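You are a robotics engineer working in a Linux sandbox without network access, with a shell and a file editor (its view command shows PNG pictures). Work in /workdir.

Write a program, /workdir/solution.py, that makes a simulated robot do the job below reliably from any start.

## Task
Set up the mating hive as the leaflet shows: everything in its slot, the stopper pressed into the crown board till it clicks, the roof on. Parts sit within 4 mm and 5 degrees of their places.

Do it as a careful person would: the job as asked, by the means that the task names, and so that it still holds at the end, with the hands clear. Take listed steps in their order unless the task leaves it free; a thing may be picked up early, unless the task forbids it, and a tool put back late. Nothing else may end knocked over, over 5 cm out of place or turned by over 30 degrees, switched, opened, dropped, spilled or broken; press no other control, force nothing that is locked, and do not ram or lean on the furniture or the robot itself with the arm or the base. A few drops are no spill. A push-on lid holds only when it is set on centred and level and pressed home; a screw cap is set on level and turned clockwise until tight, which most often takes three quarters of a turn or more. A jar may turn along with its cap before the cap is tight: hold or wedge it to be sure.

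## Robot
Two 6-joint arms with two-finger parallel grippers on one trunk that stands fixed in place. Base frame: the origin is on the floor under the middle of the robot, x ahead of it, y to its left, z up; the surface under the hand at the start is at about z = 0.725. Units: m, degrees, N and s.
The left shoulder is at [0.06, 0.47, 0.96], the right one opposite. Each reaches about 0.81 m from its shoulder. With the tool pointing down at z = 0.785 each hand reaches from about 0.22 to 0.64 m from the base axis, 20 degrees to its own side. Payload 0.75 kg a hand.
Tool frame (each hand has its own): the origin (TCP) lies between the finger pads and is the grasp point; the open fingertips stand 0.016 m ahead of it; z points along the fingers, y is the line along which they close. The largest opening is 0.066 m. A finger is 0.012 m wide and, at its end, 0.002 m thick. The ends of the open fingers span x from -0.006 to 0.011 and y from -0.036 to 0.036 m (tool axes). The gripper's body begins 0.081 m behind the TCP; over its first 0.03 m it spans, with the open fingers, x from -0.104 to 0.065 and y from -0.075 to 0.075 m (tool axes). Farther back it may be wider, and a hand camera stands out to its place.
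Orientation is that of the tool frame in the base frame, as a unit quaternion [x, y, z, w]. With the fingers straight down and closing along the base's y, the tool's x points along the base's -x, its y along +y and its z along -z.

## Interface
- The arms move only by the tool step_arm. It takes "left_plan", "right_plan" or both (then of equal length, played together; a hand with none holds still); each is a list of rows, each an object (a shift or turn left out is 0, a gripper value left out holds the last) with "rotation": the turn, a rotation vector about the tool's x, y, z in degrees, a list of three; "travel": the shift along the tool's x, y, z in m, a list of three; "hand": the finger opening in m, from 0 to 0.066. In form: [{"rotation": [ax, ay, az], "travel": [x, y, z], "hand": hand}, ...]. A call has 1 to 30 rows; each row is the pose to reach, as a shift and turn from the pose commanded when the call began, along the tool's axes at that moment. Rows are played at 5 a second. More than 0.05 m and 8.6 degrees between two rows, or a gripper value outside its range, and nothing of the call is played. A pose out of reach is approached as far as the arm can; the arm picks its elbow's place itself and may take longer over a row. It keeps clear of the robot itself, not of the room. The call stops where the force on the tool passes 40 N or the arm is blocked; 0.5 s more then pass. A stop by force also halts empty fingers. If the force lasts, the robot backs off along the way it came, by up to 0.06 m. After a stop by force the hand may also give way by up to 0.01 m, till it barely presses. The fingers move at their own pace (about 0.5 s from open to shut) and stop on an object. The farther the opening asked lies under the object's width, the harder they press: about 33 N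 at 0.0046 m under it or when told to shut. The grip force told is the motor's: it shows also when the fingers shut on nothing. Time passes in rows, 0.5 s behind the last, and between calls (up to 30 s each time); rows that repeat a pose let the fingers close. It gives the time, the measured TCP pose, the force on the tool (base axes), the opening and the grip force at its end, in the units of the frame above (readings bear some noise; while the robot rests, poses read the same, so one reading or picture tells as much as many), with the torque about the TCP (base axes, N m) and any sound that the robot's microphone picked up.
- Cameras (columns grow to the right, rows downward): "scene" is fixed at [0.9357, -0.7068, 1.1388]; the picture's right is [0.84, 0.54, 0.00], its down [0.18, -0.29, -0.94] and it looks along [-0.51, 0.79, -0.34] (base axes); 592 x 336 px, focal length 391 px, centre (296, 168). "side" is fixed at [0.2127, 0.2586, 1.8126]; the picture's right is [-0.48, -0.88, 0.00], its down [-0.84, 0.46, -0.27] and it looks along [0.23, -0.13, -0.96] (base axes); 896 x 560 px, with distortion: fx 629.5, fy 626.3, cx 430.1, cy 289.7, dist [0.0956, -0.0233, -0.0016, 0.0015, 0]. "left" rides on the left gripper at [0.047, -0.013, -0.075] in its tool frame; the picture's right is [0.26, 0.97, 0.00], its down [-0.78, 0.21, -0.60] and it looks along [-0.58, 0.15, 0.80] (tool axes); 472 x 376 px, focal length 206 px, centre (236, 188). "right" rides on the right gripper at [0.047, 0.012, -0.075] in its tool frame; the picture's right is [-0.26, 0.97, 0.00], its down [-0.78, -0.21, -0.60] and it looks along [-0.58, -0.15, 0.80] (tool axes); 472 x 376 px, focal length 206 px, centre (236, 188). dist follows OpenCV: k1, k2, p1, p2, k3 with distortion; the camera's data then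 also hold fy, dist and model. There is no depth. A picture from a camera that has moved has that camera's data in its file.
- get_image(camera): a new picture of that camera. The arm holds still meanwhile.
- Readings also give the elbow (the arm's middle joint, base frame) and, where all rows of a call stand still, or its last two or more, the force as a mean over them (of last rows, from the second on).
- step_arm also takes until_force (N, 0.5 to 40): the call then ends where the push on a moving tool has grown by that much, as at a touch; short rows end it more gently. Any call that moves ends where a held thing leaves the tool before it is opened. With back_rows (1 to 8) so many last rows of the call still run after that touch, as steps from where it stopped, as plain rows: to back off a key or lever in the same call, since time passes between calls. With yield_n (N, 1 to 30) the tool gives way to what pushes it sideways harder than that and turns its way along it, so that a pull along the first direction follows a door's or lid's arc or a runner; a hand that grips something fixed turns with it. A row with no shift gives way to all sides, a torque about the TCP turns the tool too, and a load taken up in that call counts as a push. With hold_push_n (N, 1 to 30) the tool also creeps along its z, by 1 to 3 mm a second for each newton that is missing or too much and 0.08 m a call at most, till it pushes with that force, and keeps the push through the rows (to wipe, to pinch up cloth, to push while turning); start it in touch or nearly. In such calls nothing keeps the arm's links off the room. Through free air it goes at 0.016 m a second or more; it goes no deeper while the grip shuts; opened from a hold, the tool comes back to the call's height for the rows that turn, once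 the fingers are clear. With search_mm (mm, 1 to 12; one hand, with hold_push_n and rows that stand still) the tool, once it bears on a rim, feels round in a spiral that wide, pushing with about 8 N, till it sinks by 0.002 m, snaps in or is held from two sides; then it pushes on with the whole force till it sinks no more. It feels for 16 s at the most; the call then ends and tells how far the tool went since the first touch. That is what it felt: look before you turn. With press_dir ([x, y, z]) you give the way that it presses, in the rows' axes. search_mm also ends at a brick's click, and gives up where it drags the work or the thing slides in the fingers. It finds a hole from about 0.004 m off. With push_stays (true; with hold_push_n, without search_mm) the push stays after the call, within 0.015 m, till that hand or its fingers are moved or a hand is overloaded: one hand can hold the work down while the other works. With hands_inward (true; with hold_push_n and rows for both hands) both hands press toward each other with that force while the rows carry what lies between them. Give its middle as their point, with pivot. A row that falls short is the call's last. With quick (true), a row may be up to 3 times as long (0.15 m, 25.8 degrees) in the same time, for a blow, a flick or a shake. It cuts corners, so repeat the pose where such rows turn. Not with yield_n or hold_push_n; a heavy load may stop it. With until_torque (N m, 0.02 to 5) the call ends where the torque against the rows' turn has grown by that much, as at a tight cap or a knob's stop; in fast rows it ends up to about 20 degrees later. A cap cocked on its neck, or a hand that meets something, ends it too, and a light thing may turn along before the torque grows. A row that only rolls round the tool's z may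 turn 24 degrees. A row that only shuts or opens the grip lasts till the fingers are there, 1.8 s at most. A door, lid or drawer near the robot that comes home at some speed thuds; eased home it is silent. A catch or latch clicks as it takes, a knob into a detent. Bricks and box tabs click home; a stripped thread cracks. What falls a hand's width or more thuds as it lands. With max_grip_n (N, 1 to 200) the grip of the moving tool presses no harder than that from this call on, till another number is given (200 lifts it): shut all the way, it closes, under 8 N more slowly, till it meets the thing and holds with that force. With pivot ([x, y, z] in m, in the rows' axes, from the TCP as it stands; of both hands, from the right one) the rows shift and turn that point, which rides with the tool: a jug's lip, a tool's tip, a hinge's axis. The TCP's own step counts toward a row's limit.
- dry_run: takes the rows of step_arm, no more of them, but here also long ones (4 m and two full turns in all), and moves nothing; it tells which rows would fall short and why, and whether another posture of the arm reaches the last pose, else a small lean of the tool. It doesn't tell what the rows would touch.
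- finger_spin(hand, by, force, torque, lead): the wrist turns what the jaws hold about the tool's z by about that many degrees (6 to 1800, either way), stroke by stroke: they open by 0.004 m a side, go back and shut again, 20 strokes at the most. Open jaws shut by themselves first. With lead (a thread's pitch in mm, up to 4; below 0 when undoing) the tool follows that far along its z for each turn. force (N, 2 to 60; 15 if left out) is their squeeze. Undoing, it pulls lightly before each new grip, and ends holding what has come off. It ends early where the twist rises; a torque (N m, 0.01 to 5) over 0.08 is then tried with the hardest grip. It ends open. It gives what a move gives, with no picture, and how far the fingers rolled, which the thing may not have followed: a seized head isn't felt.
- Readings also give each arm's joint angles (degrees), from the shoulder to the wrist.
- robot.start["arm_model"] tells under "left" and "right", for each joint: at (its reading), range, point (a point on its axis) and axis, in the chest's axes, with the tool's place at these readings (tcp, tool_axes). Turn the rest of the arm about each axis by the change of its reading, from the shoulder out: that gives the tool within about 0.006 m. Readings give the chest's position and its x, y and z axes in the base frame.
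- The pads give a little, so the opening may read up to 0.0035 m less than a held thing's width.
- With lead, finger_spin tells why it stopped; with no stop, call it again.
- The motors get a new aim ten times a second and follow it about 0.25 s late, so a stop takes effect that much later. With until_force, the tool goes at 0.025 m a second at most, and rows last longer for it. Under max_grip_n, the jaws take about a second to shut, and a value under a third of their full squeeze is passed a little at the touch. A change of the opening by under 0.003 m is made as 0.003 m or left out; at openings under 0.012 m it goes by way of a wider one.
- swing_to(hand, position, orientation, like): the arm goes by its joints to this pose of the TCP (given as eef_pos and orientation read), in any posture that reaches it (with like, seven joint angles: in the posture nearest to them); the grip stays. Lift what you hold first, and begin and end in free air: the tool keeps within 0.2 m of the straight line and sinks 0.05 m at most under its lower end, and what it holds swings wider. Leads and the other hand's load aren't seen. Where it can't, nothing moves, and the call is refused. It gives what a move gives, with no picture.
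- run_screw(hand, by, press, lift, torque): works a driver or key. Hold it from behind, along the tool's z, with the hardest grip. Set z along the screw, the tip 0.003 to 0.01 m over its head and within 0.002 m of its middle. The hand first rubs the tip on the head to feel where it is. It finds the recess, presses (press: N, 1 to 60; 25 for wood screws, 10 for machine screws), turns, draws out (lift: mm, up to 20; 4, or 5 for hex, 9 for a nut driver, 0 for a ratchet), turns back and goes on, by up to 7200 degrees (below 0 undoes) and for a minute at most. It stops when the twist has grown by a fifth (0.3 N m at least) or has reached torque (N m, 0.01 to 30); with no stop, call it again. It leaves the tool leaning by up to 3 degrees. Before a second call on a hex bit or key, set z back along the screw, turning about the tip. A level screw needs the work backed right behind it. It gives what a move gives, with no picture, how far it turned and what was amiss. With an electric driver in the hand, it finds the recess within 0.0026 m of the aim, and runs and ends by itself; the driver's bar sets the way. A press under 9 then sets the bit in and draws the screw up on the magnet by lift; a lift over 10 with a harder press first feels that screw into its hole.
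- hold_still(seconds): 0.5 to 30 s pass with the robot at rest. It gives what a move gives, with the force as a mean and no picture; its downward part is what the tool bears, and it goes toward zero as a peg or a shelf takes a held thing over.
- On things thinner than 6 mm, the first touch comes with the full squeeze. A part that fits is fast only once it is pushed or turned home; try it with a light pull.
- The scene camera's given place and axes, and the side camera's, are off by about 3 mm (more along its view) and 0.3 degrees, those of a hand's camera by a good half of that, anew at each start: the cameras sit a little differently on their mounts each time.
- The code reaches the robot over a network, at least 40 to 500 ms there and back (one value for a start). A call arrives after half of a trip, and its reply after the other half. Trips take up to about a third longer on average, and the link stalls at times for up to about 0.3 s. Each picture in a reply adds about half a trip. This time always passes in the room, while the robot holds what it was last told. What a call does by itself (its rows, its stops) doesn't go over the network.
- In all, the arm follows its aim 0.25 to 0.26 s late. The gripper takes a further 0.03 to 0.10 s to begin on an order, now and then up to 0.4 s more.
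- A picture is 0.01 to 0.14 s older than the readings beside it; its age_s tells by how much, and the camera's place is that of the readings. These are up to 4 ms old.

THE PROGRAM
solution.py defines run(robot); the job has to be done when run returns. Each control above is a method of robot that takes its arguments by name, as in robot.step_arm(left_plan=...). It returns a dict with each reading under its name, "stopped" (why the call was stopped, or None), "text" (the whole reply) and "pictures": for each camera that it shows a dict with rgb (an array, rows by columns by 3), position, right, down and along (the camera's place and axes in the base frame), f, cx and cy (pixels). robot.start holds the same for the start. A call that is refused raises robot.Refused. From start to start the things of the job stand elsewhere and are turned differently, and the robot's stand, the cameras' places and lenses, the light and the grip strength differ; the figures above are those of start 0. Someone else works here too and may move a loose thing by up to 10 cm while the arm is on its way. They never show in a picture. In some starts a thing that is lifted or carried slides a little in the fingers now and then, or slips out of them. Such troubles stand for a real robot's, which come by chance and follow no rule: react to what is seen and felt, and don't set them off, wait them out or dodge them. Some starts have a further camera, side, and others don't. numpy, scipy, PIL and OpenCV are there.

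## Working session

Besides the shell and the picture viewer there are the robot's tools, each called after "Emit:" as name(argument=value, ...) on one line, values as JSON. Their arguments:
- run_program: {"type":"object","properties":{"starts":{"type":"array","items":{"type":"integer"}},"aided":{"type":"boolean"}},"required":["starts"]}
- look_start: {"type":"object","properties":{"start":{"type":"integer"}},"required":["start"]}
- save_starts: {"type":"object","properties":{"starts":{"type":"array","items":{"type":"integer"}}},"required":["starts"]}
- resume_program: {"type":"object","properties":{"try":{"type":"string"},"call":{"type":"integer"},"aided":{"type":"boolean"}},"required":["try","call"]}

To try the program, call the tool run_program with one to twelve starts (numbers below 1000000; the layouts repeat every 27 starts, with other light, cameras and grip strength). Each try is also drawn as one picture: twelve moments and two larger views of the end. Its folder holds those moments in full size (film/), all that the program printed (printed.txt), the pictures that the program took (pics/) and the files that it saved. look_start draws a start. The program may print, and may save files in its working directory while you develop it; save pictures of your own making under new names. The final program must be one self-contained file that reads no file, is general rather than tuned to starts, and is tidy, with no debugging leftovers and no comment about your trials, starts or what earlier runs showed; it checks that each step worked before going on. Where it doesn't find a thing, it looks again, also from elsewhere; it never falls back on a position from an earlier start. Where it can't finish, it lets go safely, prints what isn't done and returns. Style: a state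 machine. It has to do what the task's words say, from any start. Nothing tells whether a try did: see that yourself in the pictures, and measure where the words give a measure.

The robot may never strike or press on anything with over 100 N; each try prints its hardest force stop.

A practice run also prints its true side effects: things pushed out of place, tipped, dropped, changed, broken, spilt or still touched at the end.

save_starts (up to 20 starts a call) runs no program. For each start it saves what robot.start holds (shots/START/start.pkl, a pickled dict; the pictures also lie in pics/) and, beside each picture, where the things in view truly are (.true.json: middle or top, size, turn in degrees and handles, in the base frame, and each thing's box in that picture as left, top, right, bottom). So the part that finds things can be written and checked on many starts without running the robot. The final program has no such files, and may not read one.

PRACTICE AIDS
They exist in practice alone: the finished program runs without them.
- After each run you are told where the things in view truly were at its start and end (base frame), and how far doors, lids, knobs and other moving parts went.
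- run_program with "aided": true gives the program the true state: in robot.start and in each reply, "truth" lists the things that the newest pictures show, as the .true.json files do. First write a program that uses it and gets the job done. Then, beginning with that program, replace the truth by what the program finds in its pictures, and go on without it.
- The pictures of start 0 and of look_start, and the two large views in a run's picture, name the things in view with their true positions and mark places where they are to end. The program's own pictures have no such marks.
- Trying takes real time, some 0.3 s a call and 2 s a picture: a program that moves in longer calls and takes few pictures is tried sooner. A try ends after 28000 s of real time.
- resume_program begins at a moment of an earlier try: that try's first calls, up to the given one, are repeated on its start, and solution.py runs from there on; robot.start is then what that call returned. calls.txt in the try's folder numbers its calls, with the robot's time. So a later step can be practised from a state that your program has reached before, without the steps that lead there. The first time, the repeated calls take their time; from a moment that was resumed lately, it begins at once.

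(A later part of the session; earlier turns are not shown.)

Emit:
run_program(starts=[4001,4002,4003,4004,4005,4006,4007,4008,4009,4010,4011,4012])

```text
start 4001: the program ran to its end; ended at 1245 s after 563 calls; force stops 0; side effects: none; picture: runs/074_start4001/film.png
truly, at the start (base frame, m): mating hive middle [0.501, 0.044, 0.784], turned -90.0 degrees; fondant feeder middle [0.431, -0.129, 0.773], turned -94.0 degrees; comb frame middle [0.579, -0.156, 0.781], turned -94.0 degrees; comb frame middle [0.575, -0.2, 0.781], turned -94.0 degrees; comb frame middle [0.572, -0.244, 0.781], turned -94.0 degrees; comb frame middle [0.569, -0.288, 0.781], turned -94.0 degrees; queen excluder middle [0.566, -0.328, 0.786], turned -94.0 degrees; entrance slide middle [0.617, -0.029, 0.73], turned -148.0 degrees; crown board middle [0.617, 0.419, 0.736], turned -80.0 degrees; hive roof middle [0.399, 0.332, 0.758], turned -95.0 degrees; stopper middle [0.455, -0.366, 0.736], turned -75.0 degrees; slide holder middle [0.41, -0.25, 0.741], turned 0.0 degrees; frame holder middle [0.573, -0.24, 0.738], turned -94.0 degrees
truly, at the end (base frame, m): mating hive middle [0.369, 0.041, 0.784], turned -86.0 degrees; fondant feeder middle [0.386, -0.038, 0.785], turned -86.0 degrees; comb frame middle [0.379, 0.057, 0.793], turned -86.0 degrees; comb frame middle [0.382, 0.022, 0.793], turned -86.0 degrees; comb frame middle [0.377, 0.091, 0.793], turned -86.0 degrees; comb frame middle [0.374, 0.126, 0.793], turned 94.0 degrees; queen excluder middle [0.384, -0.003, 0.786], turned -86.0 degrees; entrance slide middle [0.299, 0.077, 0.765], turned -86.0 degrees; crown board middle [0.38, 0.042, 0.848], turned -86.0 degrees; hive roof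 middle [0.378, 0.042, 0.862], turned -86.0 degrees; stopper middle [0.38, 0.042, 0.848], turned -177.0 degrees; slide holder middle [0.41, -0.25, 0.741], turned 0.0 degrees
Sliding the hive within reach
Pushing the entrance slide to where it is easier to take
Taking the entrance slide
Laying it where it is easier to take
Taking the entrance slide
Passing it to the other hand
Taking the queen excluder
Taking the fondant feeder
Taking the comb frame 1
Taking the comb frame 2
Taking the comb frame 3
Taking the comb frame 4
Passing it to the other hand
Taking the crown board
Taking the stopper
Taking the hive roof
The hive is set up

start 4002: the program ran to its end; ended at 1198 s after 551 calls; force stops 0; side effects: none; picture: runs/074_start4002/film.png
truly, at the start (base frame, m): mating hive middle [0.354, 0.055, 0.784], turned 28.0 degrees; fondant feeder middle [0.248, -0.155, 0.773], turned -87.0 degrees; comb frame middle [0.477, -0.127, 0.781], turned -93.0 degrees; comb frame middle [0.475, -0.171, 0.781], turned -93.0 degrees; comb frame middle [0.473, -0.215, 0.781], turned -93.0 degrees; comb frame middle [0.471, -0.259, 0.781], turned -93.0 degrees; queen excluder middle [0.469, -0.299, 0.786], turned -93.0 degrees; entrance slide middle [0.268, -0.355, 0.73], turned 151.0 degrees; crown board middle [0.524, 0.316, 0.736], turned -90.0 degrees; hive roof middle [0.308, 0.359, 0.758], turned -80.0 degrees; stopper middle [0.524, -0.397, 0.736], turned 123.0 degrees; slide holder middle [0.31, -0.25, 0.741], turned 0.0 degrees; frame holder middle [0.473, -0.21, 0.738], turned -93.0 degrees; leaflet middle [0.724, 0.049, 0.858], turned -93.0 degrees
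truly, at the end (base frame, m): mating hive middle [0.341, 0.028, 0.784], turned 141.0 degrees; fondant feeder middle [0.271, 0.069, 0.785], turned -39.0 degrees; comb frame middle [0.346, 0.01, 0.793], turned -39.0 degrees; comb frame middle [0.318, 0.032, 0.793], turned -39.0 degrees; comb frame middle [0.373, -0.011, 0.793], turned -39.0 degrees; comb frame middle [0.4, -0.033, 0.793], turned 141.0 degrees; queen excluder middle [0.299, 0.049, 0.786], turned -39.0 degrees; entrance slide middle [0.415, 0.054, 0.765], turned 141.0 degrees; crown board middle [0.334, 0.02, 0.848], turned 141.0 degrees; hive roof middle [0.333, 0.019, 0.862], turned 141.0 degrees; stopper middle [0.334, 0.02, 0.848], turned -145.0 degrees; slide holder middle [0.31, -0.25, 0.741], turned 0.0 degrees; frame holder middle [0.473, -0.21, 0.738], turned -93.0 degrees
Sliding the hive within reach
Taking the entrance slide
Passing it to the other hand
Taking the queen excluder
Taking the fondant feeder
Taking the comb frame 1
Taking the comb frame 2
Taking the comb frame 3
Taking the comb frame 4
Taking the crown board
Trouble: not where it was: crown board
Taking the crown board
Taking the stopper
Taking the hive roof
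The hive is set up

start 4003: the program ran to its end; ended at 1159 s after 572 calls; force stops 0; side effects: none; picture: runs/074_start4003/film.png
truly, at the start (base frame, m): mating hive middle [0.401, 0.02, 0.784], turned 174.0 degrees; fondant feeder middle [0.278, -0.131, 0.773], turned -116.0 degrees; comb frame middle [0.441, -0.148, 0.781], turned -76.0 degrees; comb frame middle [0.451, -0.191, 0.781], turned -76.0 degrees; comb frame middle [0.462, -0.234, 0.781], turned -76.0 degrees; comb frame middle [0.473, -0.276, 0.781], turned -76.0 degrees; queen excluder middle [0.482, -0.315, 0.786], turned -76.0 degrees; entrance slide middle [0.392, -0.393, 0.73], turned 13.0 degrees; crown board middle [0.502, 0.337, 0.736], turned -86.0 degrees; hive roof middle [0.336, 0.306, 0.758], turned -90.0 degrees; stopper middle [0.632, -0.207, 0.736], turned -119.0 degrees; slide holder middle [0.31, -0.25, 0.741], turned 0.0 degrees; frame holder middle [0.461, -0.229, 0.738], turned -76.0 degrees; leaflet middle [0.712, 0.114, 0.858], turned -83.0 degrees
truly, at the end (base frame, m): mating hive middle [0.402, 0.021, 0.784], turned 174.0 degrees; fondant feeder middle [0.322, 0.019, 0.785], turned -6.0 degrees; comb frame middle [0.416, 0.008, 0.793], turned -6.0 degrees; comb frame middle [0.381, 0.013, 0.793], turned -6.0 degrees; comb frame middle [0.451, 0.005, 0.793], turned -6.0 degrees; comb frame middle [0.485, 0.002, 0.793], turned 174.0 degrees; queen excluder middle [0.355, 0.016, 0.786], turned -6.0 degrees; entrance slide middle [0.448, 0.084, 0.765], turned 174.0 degrees; crown board middle [0.401, 0.011, 0.848], turned 174.0 degrees; hive roof middle [0.402, 0.009, 0.862], turned 174.0 degrees; stopper middle [0.401, 0.011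, 0.848], turned -101.0 degrees; slide holder middle [0.31, -0.25, 0.741], turned 0.0 degrees; frame holder middle [0.461, -0.229, 0.738], turned -76.0 degrees
Taking the entrance slide
Passing it to the other hand
Taking the queen excluder
Taking the fondant feeder
Taking the comb frame 1
Trouble: the right arm was stopped (stopped in row 1 (right hand): the held thing left the tool; the commanded pose is now the measured one)
Taking the comb frame 1
Taking the comb frame 2
Taking the comb frame 3
Taking the comb frame 4
Taking the crown board
Taking the stopper
Trouble: not where it was: stopper
Taking the stopper
Taking the hive roof
The hive is set up

start 4004: the program ran to its end; ended at 1171 s after 575 calls; force stops 0; side effects: none; picture: runs/074_start4004/film.png
truly, at the start (base frame, m): mating hive middle [0.374, 0.144, 0.784], turned -161.0 degrees; fondant feeder middle [0.265, -0.043, 0.773], turned -74.0 degrees; comb frame middle [0.435, -0.038, 0.781], turned -94.0 degrees; comb frame middle [0.432, -0.082, 0.781], turned -94.0 degrees; comb frame middle [0.429, -0.126, 0.781], turned -94.0 degrees; comb frame middle [0.426, -0.17, 0.781], turned -94.0 degrees; queen excluder middle [0.424, -0.21, 0.786], turned -94.0 degrees; entrance slide middle [0.258, -0.318, 0.73], turned -104.0 degrees; crown board middle [0.459, 0.429, 0.736], turned 82.0 degrees; hive roof middle [0.281, 0.457, 0.758], turned -84.0 degrees; stopper middle [0.421, -0.33, 0.736], turned 58.0 degrees; slide holder middle [0.31, -0.15, 0.741], turned 0.0 degrees; frame holder middle [0.43, -0.121, 0.738], turned -94.0 degrees
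truly, at the end (base frame, m): mating hive middle [0.354, 0.103, 0.784], turned 171.0 degrees; fondant feeder middle [0.274, 0.104, 0.785], turned -8.0 degrees; comb frame middle [0.368, 0.089, 0.793], turned 171.0 degrees; comb frame middle [0.332, 0.094, 0.793], turned -9.0 degrees; comb frame middle [0.403, 0.083, 0.793], turned -9.0 degrees; comb frame middle [0.437, 0.079, 0.793], turned -8.0 degrees; queen excluder middle [0.307, 0.099, 0.786], turned -9.0 degrees; entrance slide middle [0.403, 0.163, 0.765], turned 171.0 degrees; crown board middle [0.352, 0.092, 0.848], turned -8.0 degrees; hive roof middle [0.352, 0.092, 0.862], turned -9.0 degrees; stopper middle [0.352, 0.092, 0.848], turned -86.0 degrees; slide holder middle [0.31, -0.15, 0.741], turned 0.0 degrees
Sliding the hive within reach
Taking the entrance slide
Passing it to the other hand
Taking the queen excluder
Taking the fondant feeder
Taking the comb frame 1
Taking the comb frame 2
Taking the comb frame 3
Taking the comb frame 4
Taking the crown board
Taking the stopper
Taking the hive roof
Trouble: the left arm was stopped (stopped in row 7 (left hand): the held thing left the tool; the commanded pose is now the measured one)
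Taking the hive roof
The hive is set up

start 4005: the program ran to its end; ended at 1062 s after 588 calls; force stops 0; side effects: none; picture: runs/074_start4005/film.png
truly, at the start (base frame, m): mating hive middle [0.47, 0.098, 0.784], turned -89.0 degrees; fondant feeder middle [0.382, -0.081, 0.773], turned 68.0 degrees; comb frame middle [0.555, -0.129, 0.781], turned -87.0 degrees; comb frame middle [0.557, -0.173, 0.781], turned -87.0 degrees; comb frame middle [0.559, -0.216, 0.781], turned -87.0 degrees; comb frame middle [0.561, -0.26, 0.781], turned -87.0 degrees; queen excluder middle [0.562, -0.3, 0.786], turned -87.0 degrees; entrance slide middle [0.35, 0.061, 0.73], turned 42.0 degrees; crown board middle [0.561, 0.456, 0.736], turned 89.0 degrees; hive roof middle [0.354, 0.393, 0.758], turned -88.0 degrees; stopper middle [0.309, -0.317, 0.736], turned -58.0 degrees; slide holder middle [0.36, -0.2, 0.741], turned 0.0 degrees; frame holder middle [0.558, -0.212, 0.738], turned -87.0 degrees
truly, at the end (base frame, m): mating hive middle [0.495, 0.084, 0.784], turned -63.0 degrees; fondant feeder middle [0.542, 0.019, 0.785], turned 117.0 degrees; comb frame middle [0.499, 0.103, 0.793], turned -63.0 degrees; comb frame middle [0.514, 0.07, 0.793], turned -63.0 degrees; comb frame middle [0.481, 0.133, 0.793], turned 117.0 degrees; comb frame middle [0.466, 0.165, 0.793], turned -63.0 degrees; queen excluder middle [0.525, 0.048, 0.786], turned -63.0 degrees; entrance slide middle [0.417, 0.089, 0.765], turned -63.0 degrees; crown board middle [0.505, 0.089, 0.848], turned -63.0 degrees; hive roof middle [0.505, 0.089, 0.862], turned -63.0 degrees; stopper middle [0.505, 0.089, 0.848], turned 83.0 degrees; slide holder middle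 [0.36, -0.2, 0.741], turned 0.0 degrees
Sliding the hive within reach
Taking the entrance slide
Passing it to the other hand
Taking the queen excluder
Taking the fondant feeder
Taking the comb frame 1
Taking the comb frame 2
Taking the comb frame 3
Passing it to the other hand
Trouble: the right arm fell short
Taking the comb frame 4
Passing it to the other hand
Taking the crown board
Taking the stopper
Taking the hive roof
The hive is set up

start 4006: the program ran to its end; ended at 1218 s after 654 calls; force stops 0; side effects: none; picture: runs/074_start4006/film.png
truly, at the start (base frame, m): mating hive middle [0.378, 0.063, 0.784], turned 86.0 degrees; fondant feeder middle [0.313, -0.149, 0.773], turned -84.0 degrees; comb frame middle [0.499, -0.15, 0.781], turned -84.0 degrees; comb frame middle [0.504, -0.194, 0.781], turned -84.0 degrees; comb frame middle [0.509, -0.237, 0.781], turned -84.0 degrees; comb frame middle [0.513, -0.281, 0.781], turned -84.0 degrees; queen excluder middle [0.518, -0.321, 0.786], turned -84.0 degrees; entrance slide middle [0.582, -0.059, 0.73], turned -115.0 degrees; crown board middle [0.56, 0.361, 0.736], turned -98.0 degrees; hive roof middle [0.354, 0.367, 0.758], turned -73.0 degrees; stopper middle [0.644, -0.315, 0.736], turned 108.0 degrees; slide holder middle [0.36, -0.25, 0.741], turned 0.0 degrees; frame holder middle [0.508, -0.233, 0.738], turned -84.0 degrees
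truly, at the end (base frame, m): mating hive middle [0.312, 0.024, 0.784], turned 84.0 degrees; fondant feeder middle [0.31, 0.104, 0.785], turned -96.0 degrees; comb frame middle [0.298, 0.01, 0.793], turned 84.0 degrees; comb frame middle [0.303, 0.045, 0.793], turned -96.0 degrees; comb frame middle [0.295, -0.025, 0.793], turned 84.0 degrees; comb frame middle [0.292, -0.06, 0.793], turned 84.0 degrees; queen excluder middle [0.307, 0.072, 0.786], turned -96.0 degrees; entrance slide middle [0.374, -0.022, 0.765], turned 84.0 degrees; crown board middle [0.3, 0.025, 0.848], turned 84.0 degrees; hive roof middle [0.301, 0.025, 0.862], turned -96.0 degrees; stopper middle [0.3, 0.025, 0.848], turned 143.0 degrees; slide holder middle [0.36, -0.25, 0.741], turned 0.0 degrees; frame holder middle [0.508, -0.233, 0.738], turned -84.0 degrees
Sliding the hive within reach
Taking the entrance slide
Laying it where it is easier to take
Sliding the hive within reach
Taking the entrance slide
Passing it to the other hand
Taking the queen excluder
Taking the fondant feeder
Taking the comb frame 1
Taking the comb frame 2
Taking the comb frame 3
Taking the comb frame 4
Taking the crown board
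Taking the stopper
Taking the hive roof
The hive is set up

start 4007: the program ran to its end; ended at 1147 s after 592 calls; force stops 0; side effects: none; picture: runs/074_start4007/film.png
truly, at the start (base frame, m): mating hive middle [0.448, 0.038, 0.784], turned -107.0 degrees; fondant feeder middle [0.363, -0.374, 0.773], turned 156.0 degrees; comb frame middle [0.539, -0.181, 0.781], turned -84.0 degrees; comb frame middle [0.543, -0.225, 0.781], turned -84.0 degrees; comb frame middle [0.548, -0.269, 0.781], turned -84.0 degrees; comb frame middle [0.552, -0.312, 0.781], turned -84.0 degrees; queen excluder middle [0.556, -0.352, 0.786], turned -84.0 degrees; entrance slide middle [0.635, -0.033, 0.73], turned -70.0 degrees; crown board middle [0.604, 0.334, 0.736], turned 101.0 degrees; hive roof middle [0.415, 0.323, 0.758], turned -95.0 degrees; stopper middle [0.329, -0.191, 0.736], turned 101.0 degrees; slide holder middle [0.41, -0.25, 0.741], turned 0.0 degrees; frame holder middle [0.547, -0.264, 0.738], turned -84.0 degrees
truly, at the end (base frame, m): mating hive middle [0.369, -0.03, 0.784], turned -95.0 degrees; fondant feeder middle [0.373, -0.11, 0.785], turned 85.0 degrees; comb frame middle [0.381, -0.016, 0.793], turned -95.0 degrees; comb frame middle [0.378, -0.051, 0.793], turned -95.0 degrees; comb frame middle [0.385, 0.018, 0.793], turned -95.0 degrees; comb frame middle [0.386, 0.053, 0.793], turned -95.0 degrees; queen excluder middle [0.375, -0.076, 0.786], turned -95.0 degrees; entrance slide middle [0.305, 0.017, 0.765], turned -95.0 degrees; crown board middle [0.38, -0.032, 0.848], turned -95.0 degrees; hive roof middle [0.378, -0.029, 0.862], turned 85.0 degrees; stopper middle [0.38, -0.032, 0.848], turned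 96.0 degrees; slide holder middle [0.41, -0.25, 0.741], turned 0.0 degrees; frame holder middle [0.547, -0.264, 0.738], turned -84.0 degrees
Sliding the hive within reach
Taking the entrance slide
Laying it where it is easier to take
Taking the entrance slide
Passing it to the other hand
Taking the queen excluder
Taking the fondant feeder
Taking the comb frame 1
Taking the comb frame 2
Taking the comb frame 3
Taking the comb frame 4
Taking the crown board
Taking the stopper
Taking the hive roof
The hive is set up

start 4008: the program ran to its end; ended at 1134 s after 529 calls; force stops 0; side effects: none; picture: runs/074_start4008/film.png
truly, at the start (base frame, m): mating hive middle [0.531, 0.07, 0.784], turned 8.0 degrees; fondant feeder middle [0.385, -0.108, 0.773], turned -101.0 degrees; comb frame middle [0.537, -0.113, 0.781], turned -77.0 degrees; comb frame middle [0.547, -0.156, 0.781], turned -77.0 degrees; comb frame middle [0.557, -0.198, 0.781], turned -77.0 degrees; comb frame middle [0.566, -0.241, 0.781], turned -77.0 degrees; queen excluder middle [0.575, -0.28, 0.786], turned -77.0 degrees; entrance slide middle [0.409, -0.374, 0.73], turned -124.0 degrees; crown board middle [0.585, 0.377, 0.736], turned -93.0 degrees; hive roof middle [0.402, 0.403, 0.758], turned 85.0 degrees; stopper middle [0.412, -0.315, 0.736], turned -140.0 degrees
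truly, at the end (base frame, m): mating hive middle [0.42, 0.031, 0.784], turned -38.0 degrees; fondant feeder middle [0.49, -0.01, 0.785], turned -38.0 degrees; comb frame middle [0.415, 0.049, 0.793], turned -38.0 degrees; comb frame middle [0.444, 0.027, 0.793], turned -38.0 degrees; comb frame middle [0.388, 0.07, 0.793], turned -38.0 degrees; comb frame middle [0.361, 0.091, 0.793], turned -38.0 degrees; queen excluder middle [0.464, 0.012, 0.786], turned -38.0 degrees; entrance slide middle [0.347, 0.002, 0.765], turned -38.0 degrees; crown board middle [0.426, 0.039, 0.848], turned -38.0 degrees; hive roof middle [0.427, 0.039, 0.862], turned -38.0 degrees; stopper middle [0.426, 0.039, 0.848], turned 135.0 degrees; slide holder middle [0.41, -0.2, 0.741], turned 0.0 degrees
Sliding the hive within reach
Taking the entrance slide
Passing it to the other hand
Taking the queen excluder
Taking the fondant feeder
Taking the comb frame 1
Taking the comb frame 2
Taking the comb frame 3
Taking the comb frame 4
Taking the crown board
Taking the stopper
Taking the hive roof
The hive is set up

start 4009: the program ran to its end; ended at 1188 s after 529 calls; force stops 0; side effects: none; picture: runs/074_start4009/film.png
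truly, at the start (base frame, m): mating hive middle [0.356, 0.075, 0.784], turned -93.0 degrees; fondant feeder middle [0.403, -0.394, 0.773], turned -62.0 degrees; comb frame middle [0.47, -0.102, 0.781], turned -90.0 degrees; comb frame middle [0.47, -0.146, 0.781], turned -90.0 degrees; comb frame middle [0.47, -0.19, 0.781], turned -90.0 degrees; comb frame middle [0.469, -0.234, 0.781], turned -90.0 degrees; queen excluder middle [0.469, -0.274, 0.786], turned -90.0 degrees; entrance slide middle [0.264, -0.214, 0.73], turned 179.0 degrees; crown board middle [0.511, 0.344, 0.736], turned 85.0 degrees; hive roof middle [0.308, 0.407, 0.758], turned 75.0 degrees; stopper middle [0.572, -0.131, 0.736], turned 23.0 degrees; frame holder middle [0.47, -0.185, 0.738], turned -90.0 degrees; slide holder middle [0.22, -0.167, 0.741], turned 0.0 degrees; leaflet middle [0.726, -0.016, 0.858], turned -92.0 degrees
truly, at the end (base frame, m): mating hive middle [0.339, 0.011, 0.784], turned -167.0 degrees; fondant feeder middle [0.264, -0.018, 0.785], turned -167.0 degrees; comb frame middle [0.356, 0.004, 0.793], turned 13.0 degrees; comb frame middle [0.322, -0.005, 0.793], turned 13.0 degrees; comb frame middle [0.39, 0.012, 0.793], turned -167.0 degrees; comb frame middle [0.424, 0.019, 0.793], turned 13.0 degrees; queen excluder middle [0.297, -0.01, 0.786], turned -167.0 degrees; entrance slide middle [0.362, 0.085, 0.765], turned -167.0 degrees; crown board middle [0.343, 0.001, 0.848], turned 13.0 degrees; hive roof middle [0.342, 0.0, 0.862], turned 13.0 degrees; stopper middle [0.343, 0.001, 0.848], turned 179.0 degrees; frame holder middle [0.47, -0.185, 0.738], turned -90.0 degrees; slide holder middle [0.22, -0.167, 0.741], turned 0.0 degrees
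Sliding the hive within reach
Trouble: not where it was: mating hive
Sliding the hive within reach
Taking the entrance slide
Passing it to the other hand
Taking the queen excluder
Taking the fondant feeder
Taking the comb frame 1
Taking the comb frame 2
Taking the comb frame 3
Taking the comb frame 4
Taking the crown board
Taking the stopper
Taking the hive roof
The hive is set up

start 4010: the program ran to its end; ended at 927 s after 525 calls; force stops 0; side effects: none; picture: runs/074_start4010/film.png
truly, at the start (base frame, m): mating hive middle [0.471, -0.036, 0.784], turned -88.0 degrees; fondant feeder middle [0.311, -0.113, 0.773], turned 150.0 degrees; comb frame middle [0.559, -0.246, 0.781], turned -92.0 degrees; comb frame middle [0.558, -0.29, 0.781], turned -92.0 degrees; comb frame middle [0.557, -0.334, 0.781], turned -92.0 degrees; comb frame middle [0.556, -0.378, 0.781], turned -92.0 degrees; queen excluder middle [0.555, -0.418, 0.786], turned -92.0 degrees; entrance slide middle [0.302, -0.327, 0.746], turned -32.0 degrees; crown board middle [0.646, 0.278, 0.736], turned 60.0 degrees; hive roof middle [0.358, 0.273, 0.758], turned -84.0 degrees; stopper middle [0.401, -0.425, 0.736], turned 124.0 degrees; slide holder middle [0.29, -0.28, 0.741], turned 33.0 degrees; frame holder middle [0.557, -0.329, 0.738], turned -92.0 degrees
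truly, at the end (base frame, m): mating hive middle [0.421, -0.005, 0.784], turned -74.0 degrees; fondant feeder middle [0.452, -0.078, 0.785], turned -74.0 degrees; comb frame middle [0.427, 0.012, 0.793], turned -74.0 degrees; comb frame middle [0.437, -0.022, 0.793], turned -74.0 degrees; comb frame middle [0.419, 0.046, 0.793], turned -74.0 degrees; comb frame middle [0.408, 0.079, 0.793], turned -74.0 degrees; queen excluder middle [0.444, -0.046, 0.786], turned -74.0 degrees; entrance slide middle [0.345, 0.016, 0.765], turned -74.0 degrees; crown board middle [0.432, -0.002, 0.848], turned -74.0 degrees; hive roof middle [0.431, -0.001, 0.862], turned -74.0 degrees; stopper middle [0.432, -0.002, 0.848], turned -116.0 degrees; slide holder middle [0.29, -0.28, 0.741], turned 33.0 degrees; frame holder middle [0.557, -0.329, 0.738], turned -92.0 degrees
Sliding the hive within reach
Taking the entrance slide
Passing it to the other hand
Taking the queen excluder
Taking the fondant feeder
Taking the comb frame 1
Taking the comb frame 2
Taking the comb frame 3
Taking the comb frame 4
Taking the crown board
Taking the stopper
Taking the hive roof
The hive is set up

start 4011: the program ran to its end; ended at 1280 s after 570 calls; force stops 0; side effects: none; picture: runs/074_start4011/film.png
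truly, at the start (base frame, m): mating hive middle [0.462, 0.028, 0.784], turned 178.0 degrees; fondant feeder middle [0.358, -0.14, 0.773], turned -39.0 degrees; comb frame middle [0.502, -0.155, 0.781], turned -81.0 degrees; comb frame middle [0.509, -0.198, 0.781], turned -81.0 degrees; comb frame middle [0.516, -0.242, 0.781], turned -81.0 degrees; comb frame middle [0.522, -0.285, 0.781], turned -81.0 degrees; queen excluder middle [0.529, -0.325, 0.786], turned -81.0 degrees; entrance slide middle [0.31, -0.453, 0.73], turned 10.0 degrees; crown board middle [0.558, 0.292, 0.736], turned -105.0 degrees; hive roof middle [0.343, 0.313, 0.758], turned -104.0 degrees; stopper middle [0.532, -0.384, 0.736], turned 77.0 degrees; slide holder middle [0.36, -0.3, 0.741], turned 0.0 degrees; frame holder middle [0.515, -0.237, 0.738], turned -81.0 degrees
truly, at the end (base frame, m): mating hive middle [0.345, 0.007, 0.784], turned -170.0 degrees; fondant feeder middle [0.269, -0.018, 0.785], turned -170.0 degrees; comb frame middle [0.361, -0.001, 0.793], turned 10.0 degrees; comb frame middle [0.328, -0.007, 0.793], turned -170.0 degrees; comb frame middle [0.396, 0.006, 0.793], turned -170.0 degrees; comb frame middle [0.43, 0.012, 0.793], turned 10.0 degrees; queen excluder middle [0.302, -0.012, 0.786], turned -170.0 degrees; entrance slide middle [0.374, 0.08, 0.765], turned -170.0 degrees; crown board middle [0.347, -0.003, 0.848], turned 10.0 degrees; hive roof middle [0.347, -0.003, 0.862], turned 10.0 degrees; stopper middle [0.347, -0.003, 0.848], turned 141.0 degrees; slide holder middle [0.36, -0.3, 0.741], turned 0.0 degrees; frame holder middle [0.515, -0.237, 0.738], turned -81.0 degrees
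Sliding the hive within reach
Taking the entrance slide
Passing it to the other hand
Taking the queen excluder
Taking the fondant feeder
Taking the comb frame 1
Taking the comb frame 2
Taking the comb frame 3
Taking the comb frame 4
Taking the crown board
Taking the stopper
Taking the hive roof
The hive is set up

start 4012: the program ran to its end; ended at 1219 s after 657 calls; force stops 0; side effects: none; picture: runs/074_start4012/film.png
truly, at the start (base frame, m): mating hive middle [0.454, 0.155, 0.784], turned -82.0 degrees; fondant feeder middle [0.305, 0.083, 0.773], turned 170.0 degrees; comb frame middle [0.463, -0.033, 0.781], turned -80.0 degrees; comb frame middle [0.471, -0.076, 0.781], turned -80.0 degrees; comb frame middle [0.479, -0.12, 0.781], turned -80.0 degrees; comb frame middle [0.487, -0.163, 0.781], turned -80.0 degrees; queen excluder middle [0.494, -0.202, 0.786], turned -80.0 degrees; entrance slide middle [0.262, -0.074, 0.73], turned -147.0 degrees; crown board middle [0.496, 0.462, 0.736], turned -106.0 degrees; hive roof middle [0.305, 0.46, 0.758], turned -86.0 degrees; stopper middle [0.294, -0.263, 0.736], turned 27.0 degrees; slide holder middle [0.31, -0.15, 0.741], turned 0.0 degrees; frame holder middle [0.478, -0.115, 0.738], turned -80.0 degrees
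truly, at the end (base frame, m): mating hive middle [0.505, 0.108, 0.784], turned -36.0 degrees; fondant feeder middle [0.576, 0.069, 0.785], turned -36.0 degrees; comb frame middle [0.5, 0.126, 0.793], turned -36.0 degrees; comb frame middle [0.528, 0.104, 0.793], turned -36.0 degrees; comb frame middle [0.471, 0.146, 0.793], turned 144.0 degrees; comb frame middle [0.443, 0.168, 0.793], turned 143.0 degrees; queen excluder middle [0.549, 0.09, 0.786], turned -36.0 degrees; entrance slide middle [0.433, 0.077, 0.765], turned -36.0 degrees; crown board middle [0.511, 0.117, 0.848], turned -37.0 degrees; hive roof middle [0.511, 0.117, 0.862], turned 144.0 degrees; stopper middle [0.511, 0.117, 0.848], turned -49.0 degrees; slide holder middle [0.31, -0.15, 0.741], turned 0.0 degrees
Sliding the hive within reach
Taking the entrance slide
Passing it to the other hand
Taking the queen excluder
Taking the fondant feeder
Taking the comb frame 1
Taking the comb frame 2
Taking the comb frame 3
Passing it to the other hand
Taking the comb frame 4
Passing it to the other hand
Taking the crown board
Taking the stopper
Taking the hive roof
The hive is set up
```

```bash
cd /workdir/dev; cat > chk.py <<'P'
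import numpy as np
# hive, feeder, 4 frames, excluder, slide, crown, roof, stopper: x y (mm) yaw, as reported at the end
D={
4001:"369 41 -86;386 -38 -86;379 57 -86;382 22 -86;377 91 -86;374 126 94;384 -3 -86;299 77 -86;380 42 -86;378 42 -86;380 42 0",
4002:"341 28 141;271 69 -39;346 10 -39;318 32 -39;373 -11 -39;400 -33 141;299 49 -39;415 54 141;334 20 141;333 19 141;334 20 0",
4003:"402 21 174;322 19 -6;416 8 -6;381 13 -6;451 5 -6;485 2 174;355 16 -6;448 84 174;401 11 174;402 9 174;401 11 0",
4004:"354 103 171;274 104 -8;368 89 171;332 94 -9;403 83 -9;437 79 -8;307 99 -9;403 163 171;352 92 -8;352 92 -9;352 92 0",
4005:"495 84 -63;542 19 117;499 103 -63;514 70 -63;481 133 117;466 165 -63;525 48 -63;417 89 -63;505 89 -63;505 89 -63;505 89 0",
4006:"312 24 84;310 104 -96;298 10 84;303 45 -96;295 -25 84;292 -60 84;307 72 -96;374 -22 84;300 25 84;301 25 -96;300 25 0",
4007:"369 -30 -95;373 -110 85;381 -16 -95;378 -51 -95;385 18 -95;386 53 -95;375 -76 -95;305 17 -95;380 -32 -95;378 -29 85;380 -32 0",
4008:"420 31 -38;490 -10 -38;415 49 -38;444 27 -38;388 70 -38;361 91 -38;464 12 -38;347 2 -38;426 39 -38;427 39 -38;426 39 0",
4009:"339 11 -167;264 -18 -167;356 4 13;322 -5 13;390 12 -167;424 19 13;297 -10 -167;362 85 -167;343 1 13;342 0 13;343 1 0",
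4010:"421 -5 -74;452 -78 -74;427 12 -74;437 -22 -74;419 46 -74;408 79 -74;444 -46 -74;345 16 -74;432 -2 -74;431 -1 -74;432 -2 0",
4011:"345 7 -170;269 -18 -170;361 -1 10;328 -7 -170;396 6 -170;430 12 10;302 -12 -170;374 80 -170;347 -3 10;347 -3 10;347 -3 0",
4012:"505 108 -36;576 69 -36;500 126 -36;528 104 -36;471 146 144;443 168 143;549 90 -36;433 77 -36;511 117 -37;511 117 144;511 117 0"}
N=['feeder','fr','fr','fr','fr','excl','slide','crown','roof','stopper']
G=np.array([(79.5,0),(-15,0),(20,0),(-50,0),(-85,0),(46,0),(-40,-78),(0,0),(0,0),(0,0)])
for s,t in D.items():
    A=np.array([r.split() for r in t.split(';')],float); a=np.radians(A[0,2]); R=np.array([[np.cos(a),-np.sin(a)],[np.sin(a),np.cos(a)]])
    e=np.linalg.norm((A[1:,:2]-A[0,:2])@R-(0,11)-G,axis=1); y=np.abs((A[1:-1,2]-A[0,2]+90)%180-90)
    print(s,'worst %.1f mm (%s), worst turn %.0f deg'%(e.max(),N[e.argmax()],y.max()))
P
python chk.py; ls /workdir/runs/074_start4003 /workdir/runs/074_start4003/film
```

```text
4001 worst 2.0 mm (roof), worst turn 0 deg
4002 worst 1.4 mm (feeder), worst turn 0 deg
4003 worst 1.6 mm (roof), worst turn 0 deg
4004 worst 1.9 mm (fr), worst turn 1 deg
4005 worst 1.4 mm (feeder), worst turn 0 deg
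4006 worst 1.6 mm (excl), worst turn 0 deg
4007 worst 2.8 mm (roof), worst turn 0 deg
4008 worst 1.6 mm (fr), worst turn 0 deg
4009 worst 1.7 mm (crown), worst turn 0 deg
4010 worst 1.5 mm (feeder), worst turn 0 deg
4011 worst 1.2 mm (slide), worst turn 0 deg
4012 worst 1.2 mm (fr), worst turn 1 deg
/workdir/runs/074_start4003:
calls.txt
film
film.png
pics
printed.txt
solution.py

/workdir/runs/074_start4003/film:
00_0s.png
01_48s.png
02_72s.png
03_148s.png
04_217s.png
05_269s.png
06_380s.png
07_470s.png
08_655s.png
09_899s.png
10_1002s.png
11_1159s.png
```

View /workdir/runs/074_start4003/film.png

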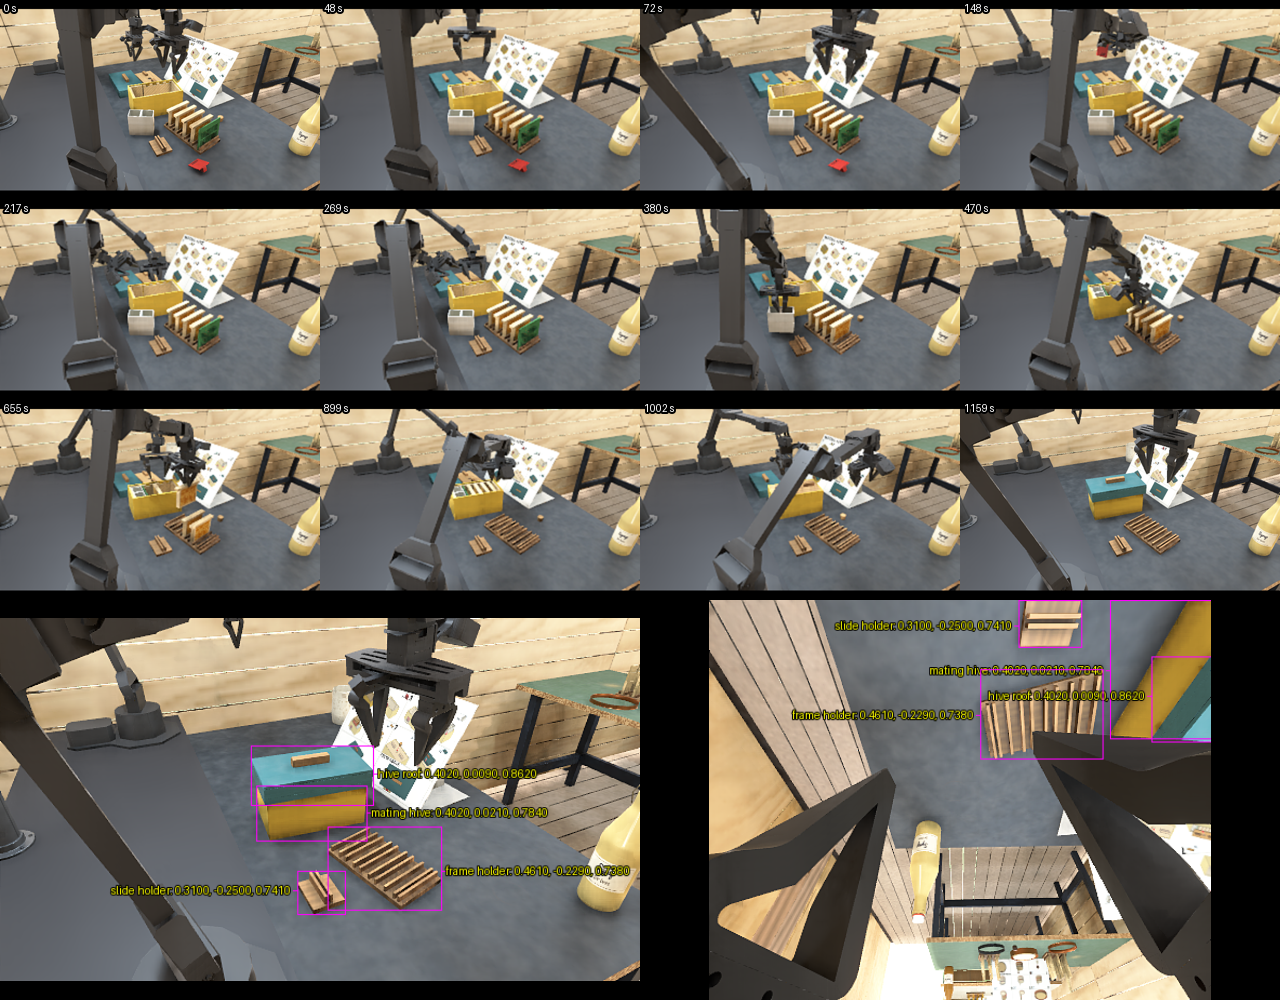

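```bash
cd /workdir/dev; python - <<'P'
import glob,cv2,numpy as np
T=[]
for r in sorted(glob.glob('/workdir/runs/074_*')):
    im=cv2.resize(cv2.imread(sorted(glob.glob(r+'/film/11_*'))[0]),(444,252),interpolation=cv2.INTER_AREA); cv2.putText(im,r[-4:],(5,20),0,.7,(0,255,255),2); T.append(im)
cv2.imwrite('/workdir/v/a.png',np.vstack([np.hstack(T[i:i+3]) for i in range(0,12,3)]))
P
cmp /workdir/solution.py /workdir/runs/074_start4012/solution.py && echo "solution.py is the file that was tried"; grep -h Trouble /workdir/runs/074_*/printed.txt | cut -c1-120
```

```text
solution.py is the file that was tried
Trouble: not where it was: crown board
Trouble: the right arm was stopped (stopped in row 1 (right hand): the held thing left the tool; the commanded pose is n
Trouble: not where it was: stopper
Trouble: the left arm was stopped (stopped in row 7 (left hand): the held thing left the tool; the commanded pose is now
Trouble: the right arm fell short
Trouble: not where it was: mating hive
```

View /workdir/v/a.png

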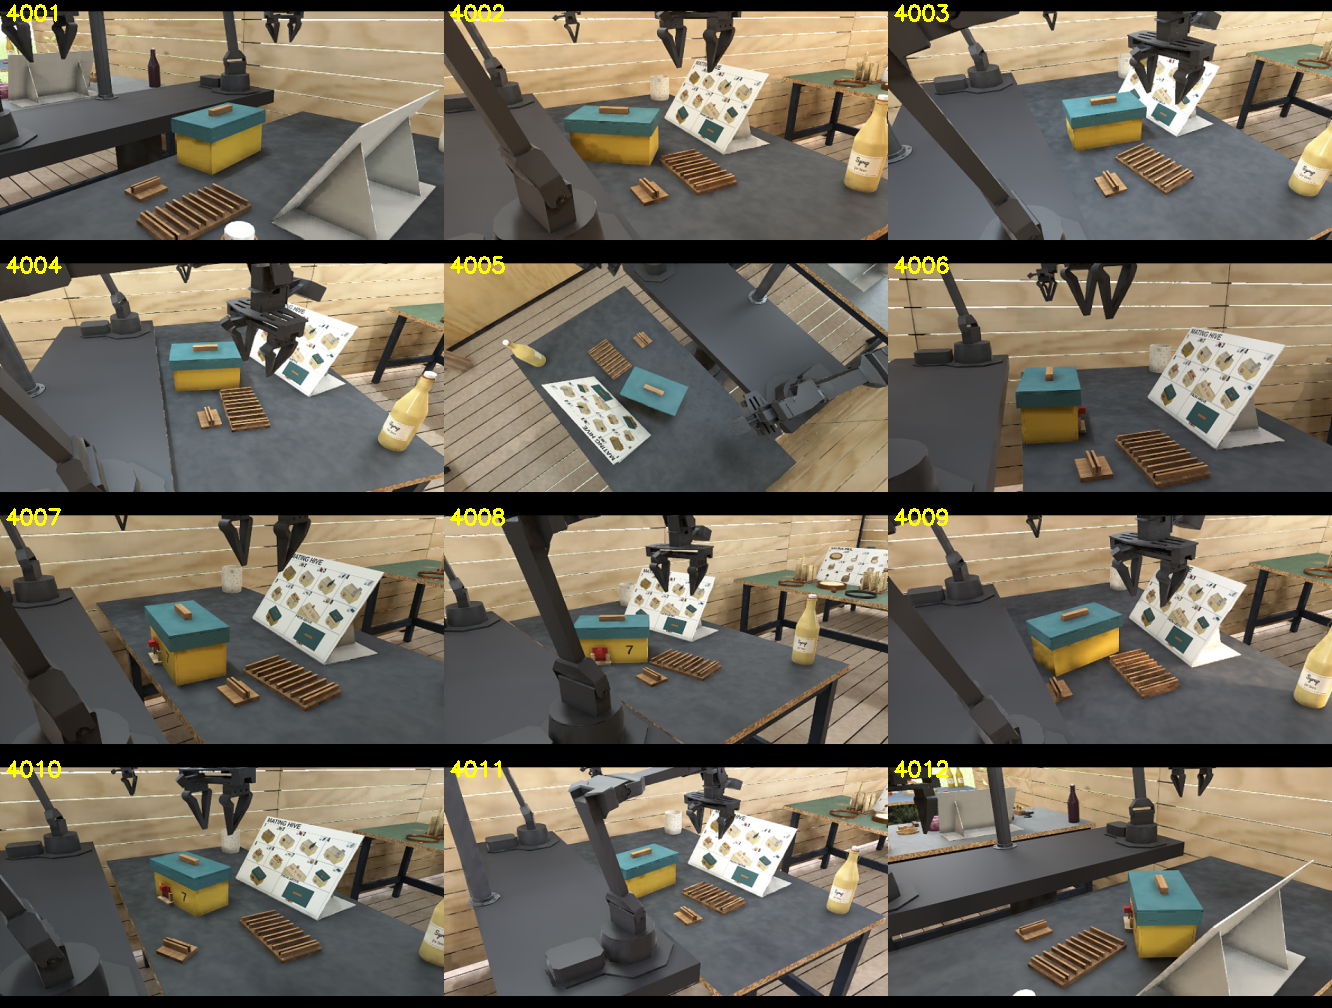

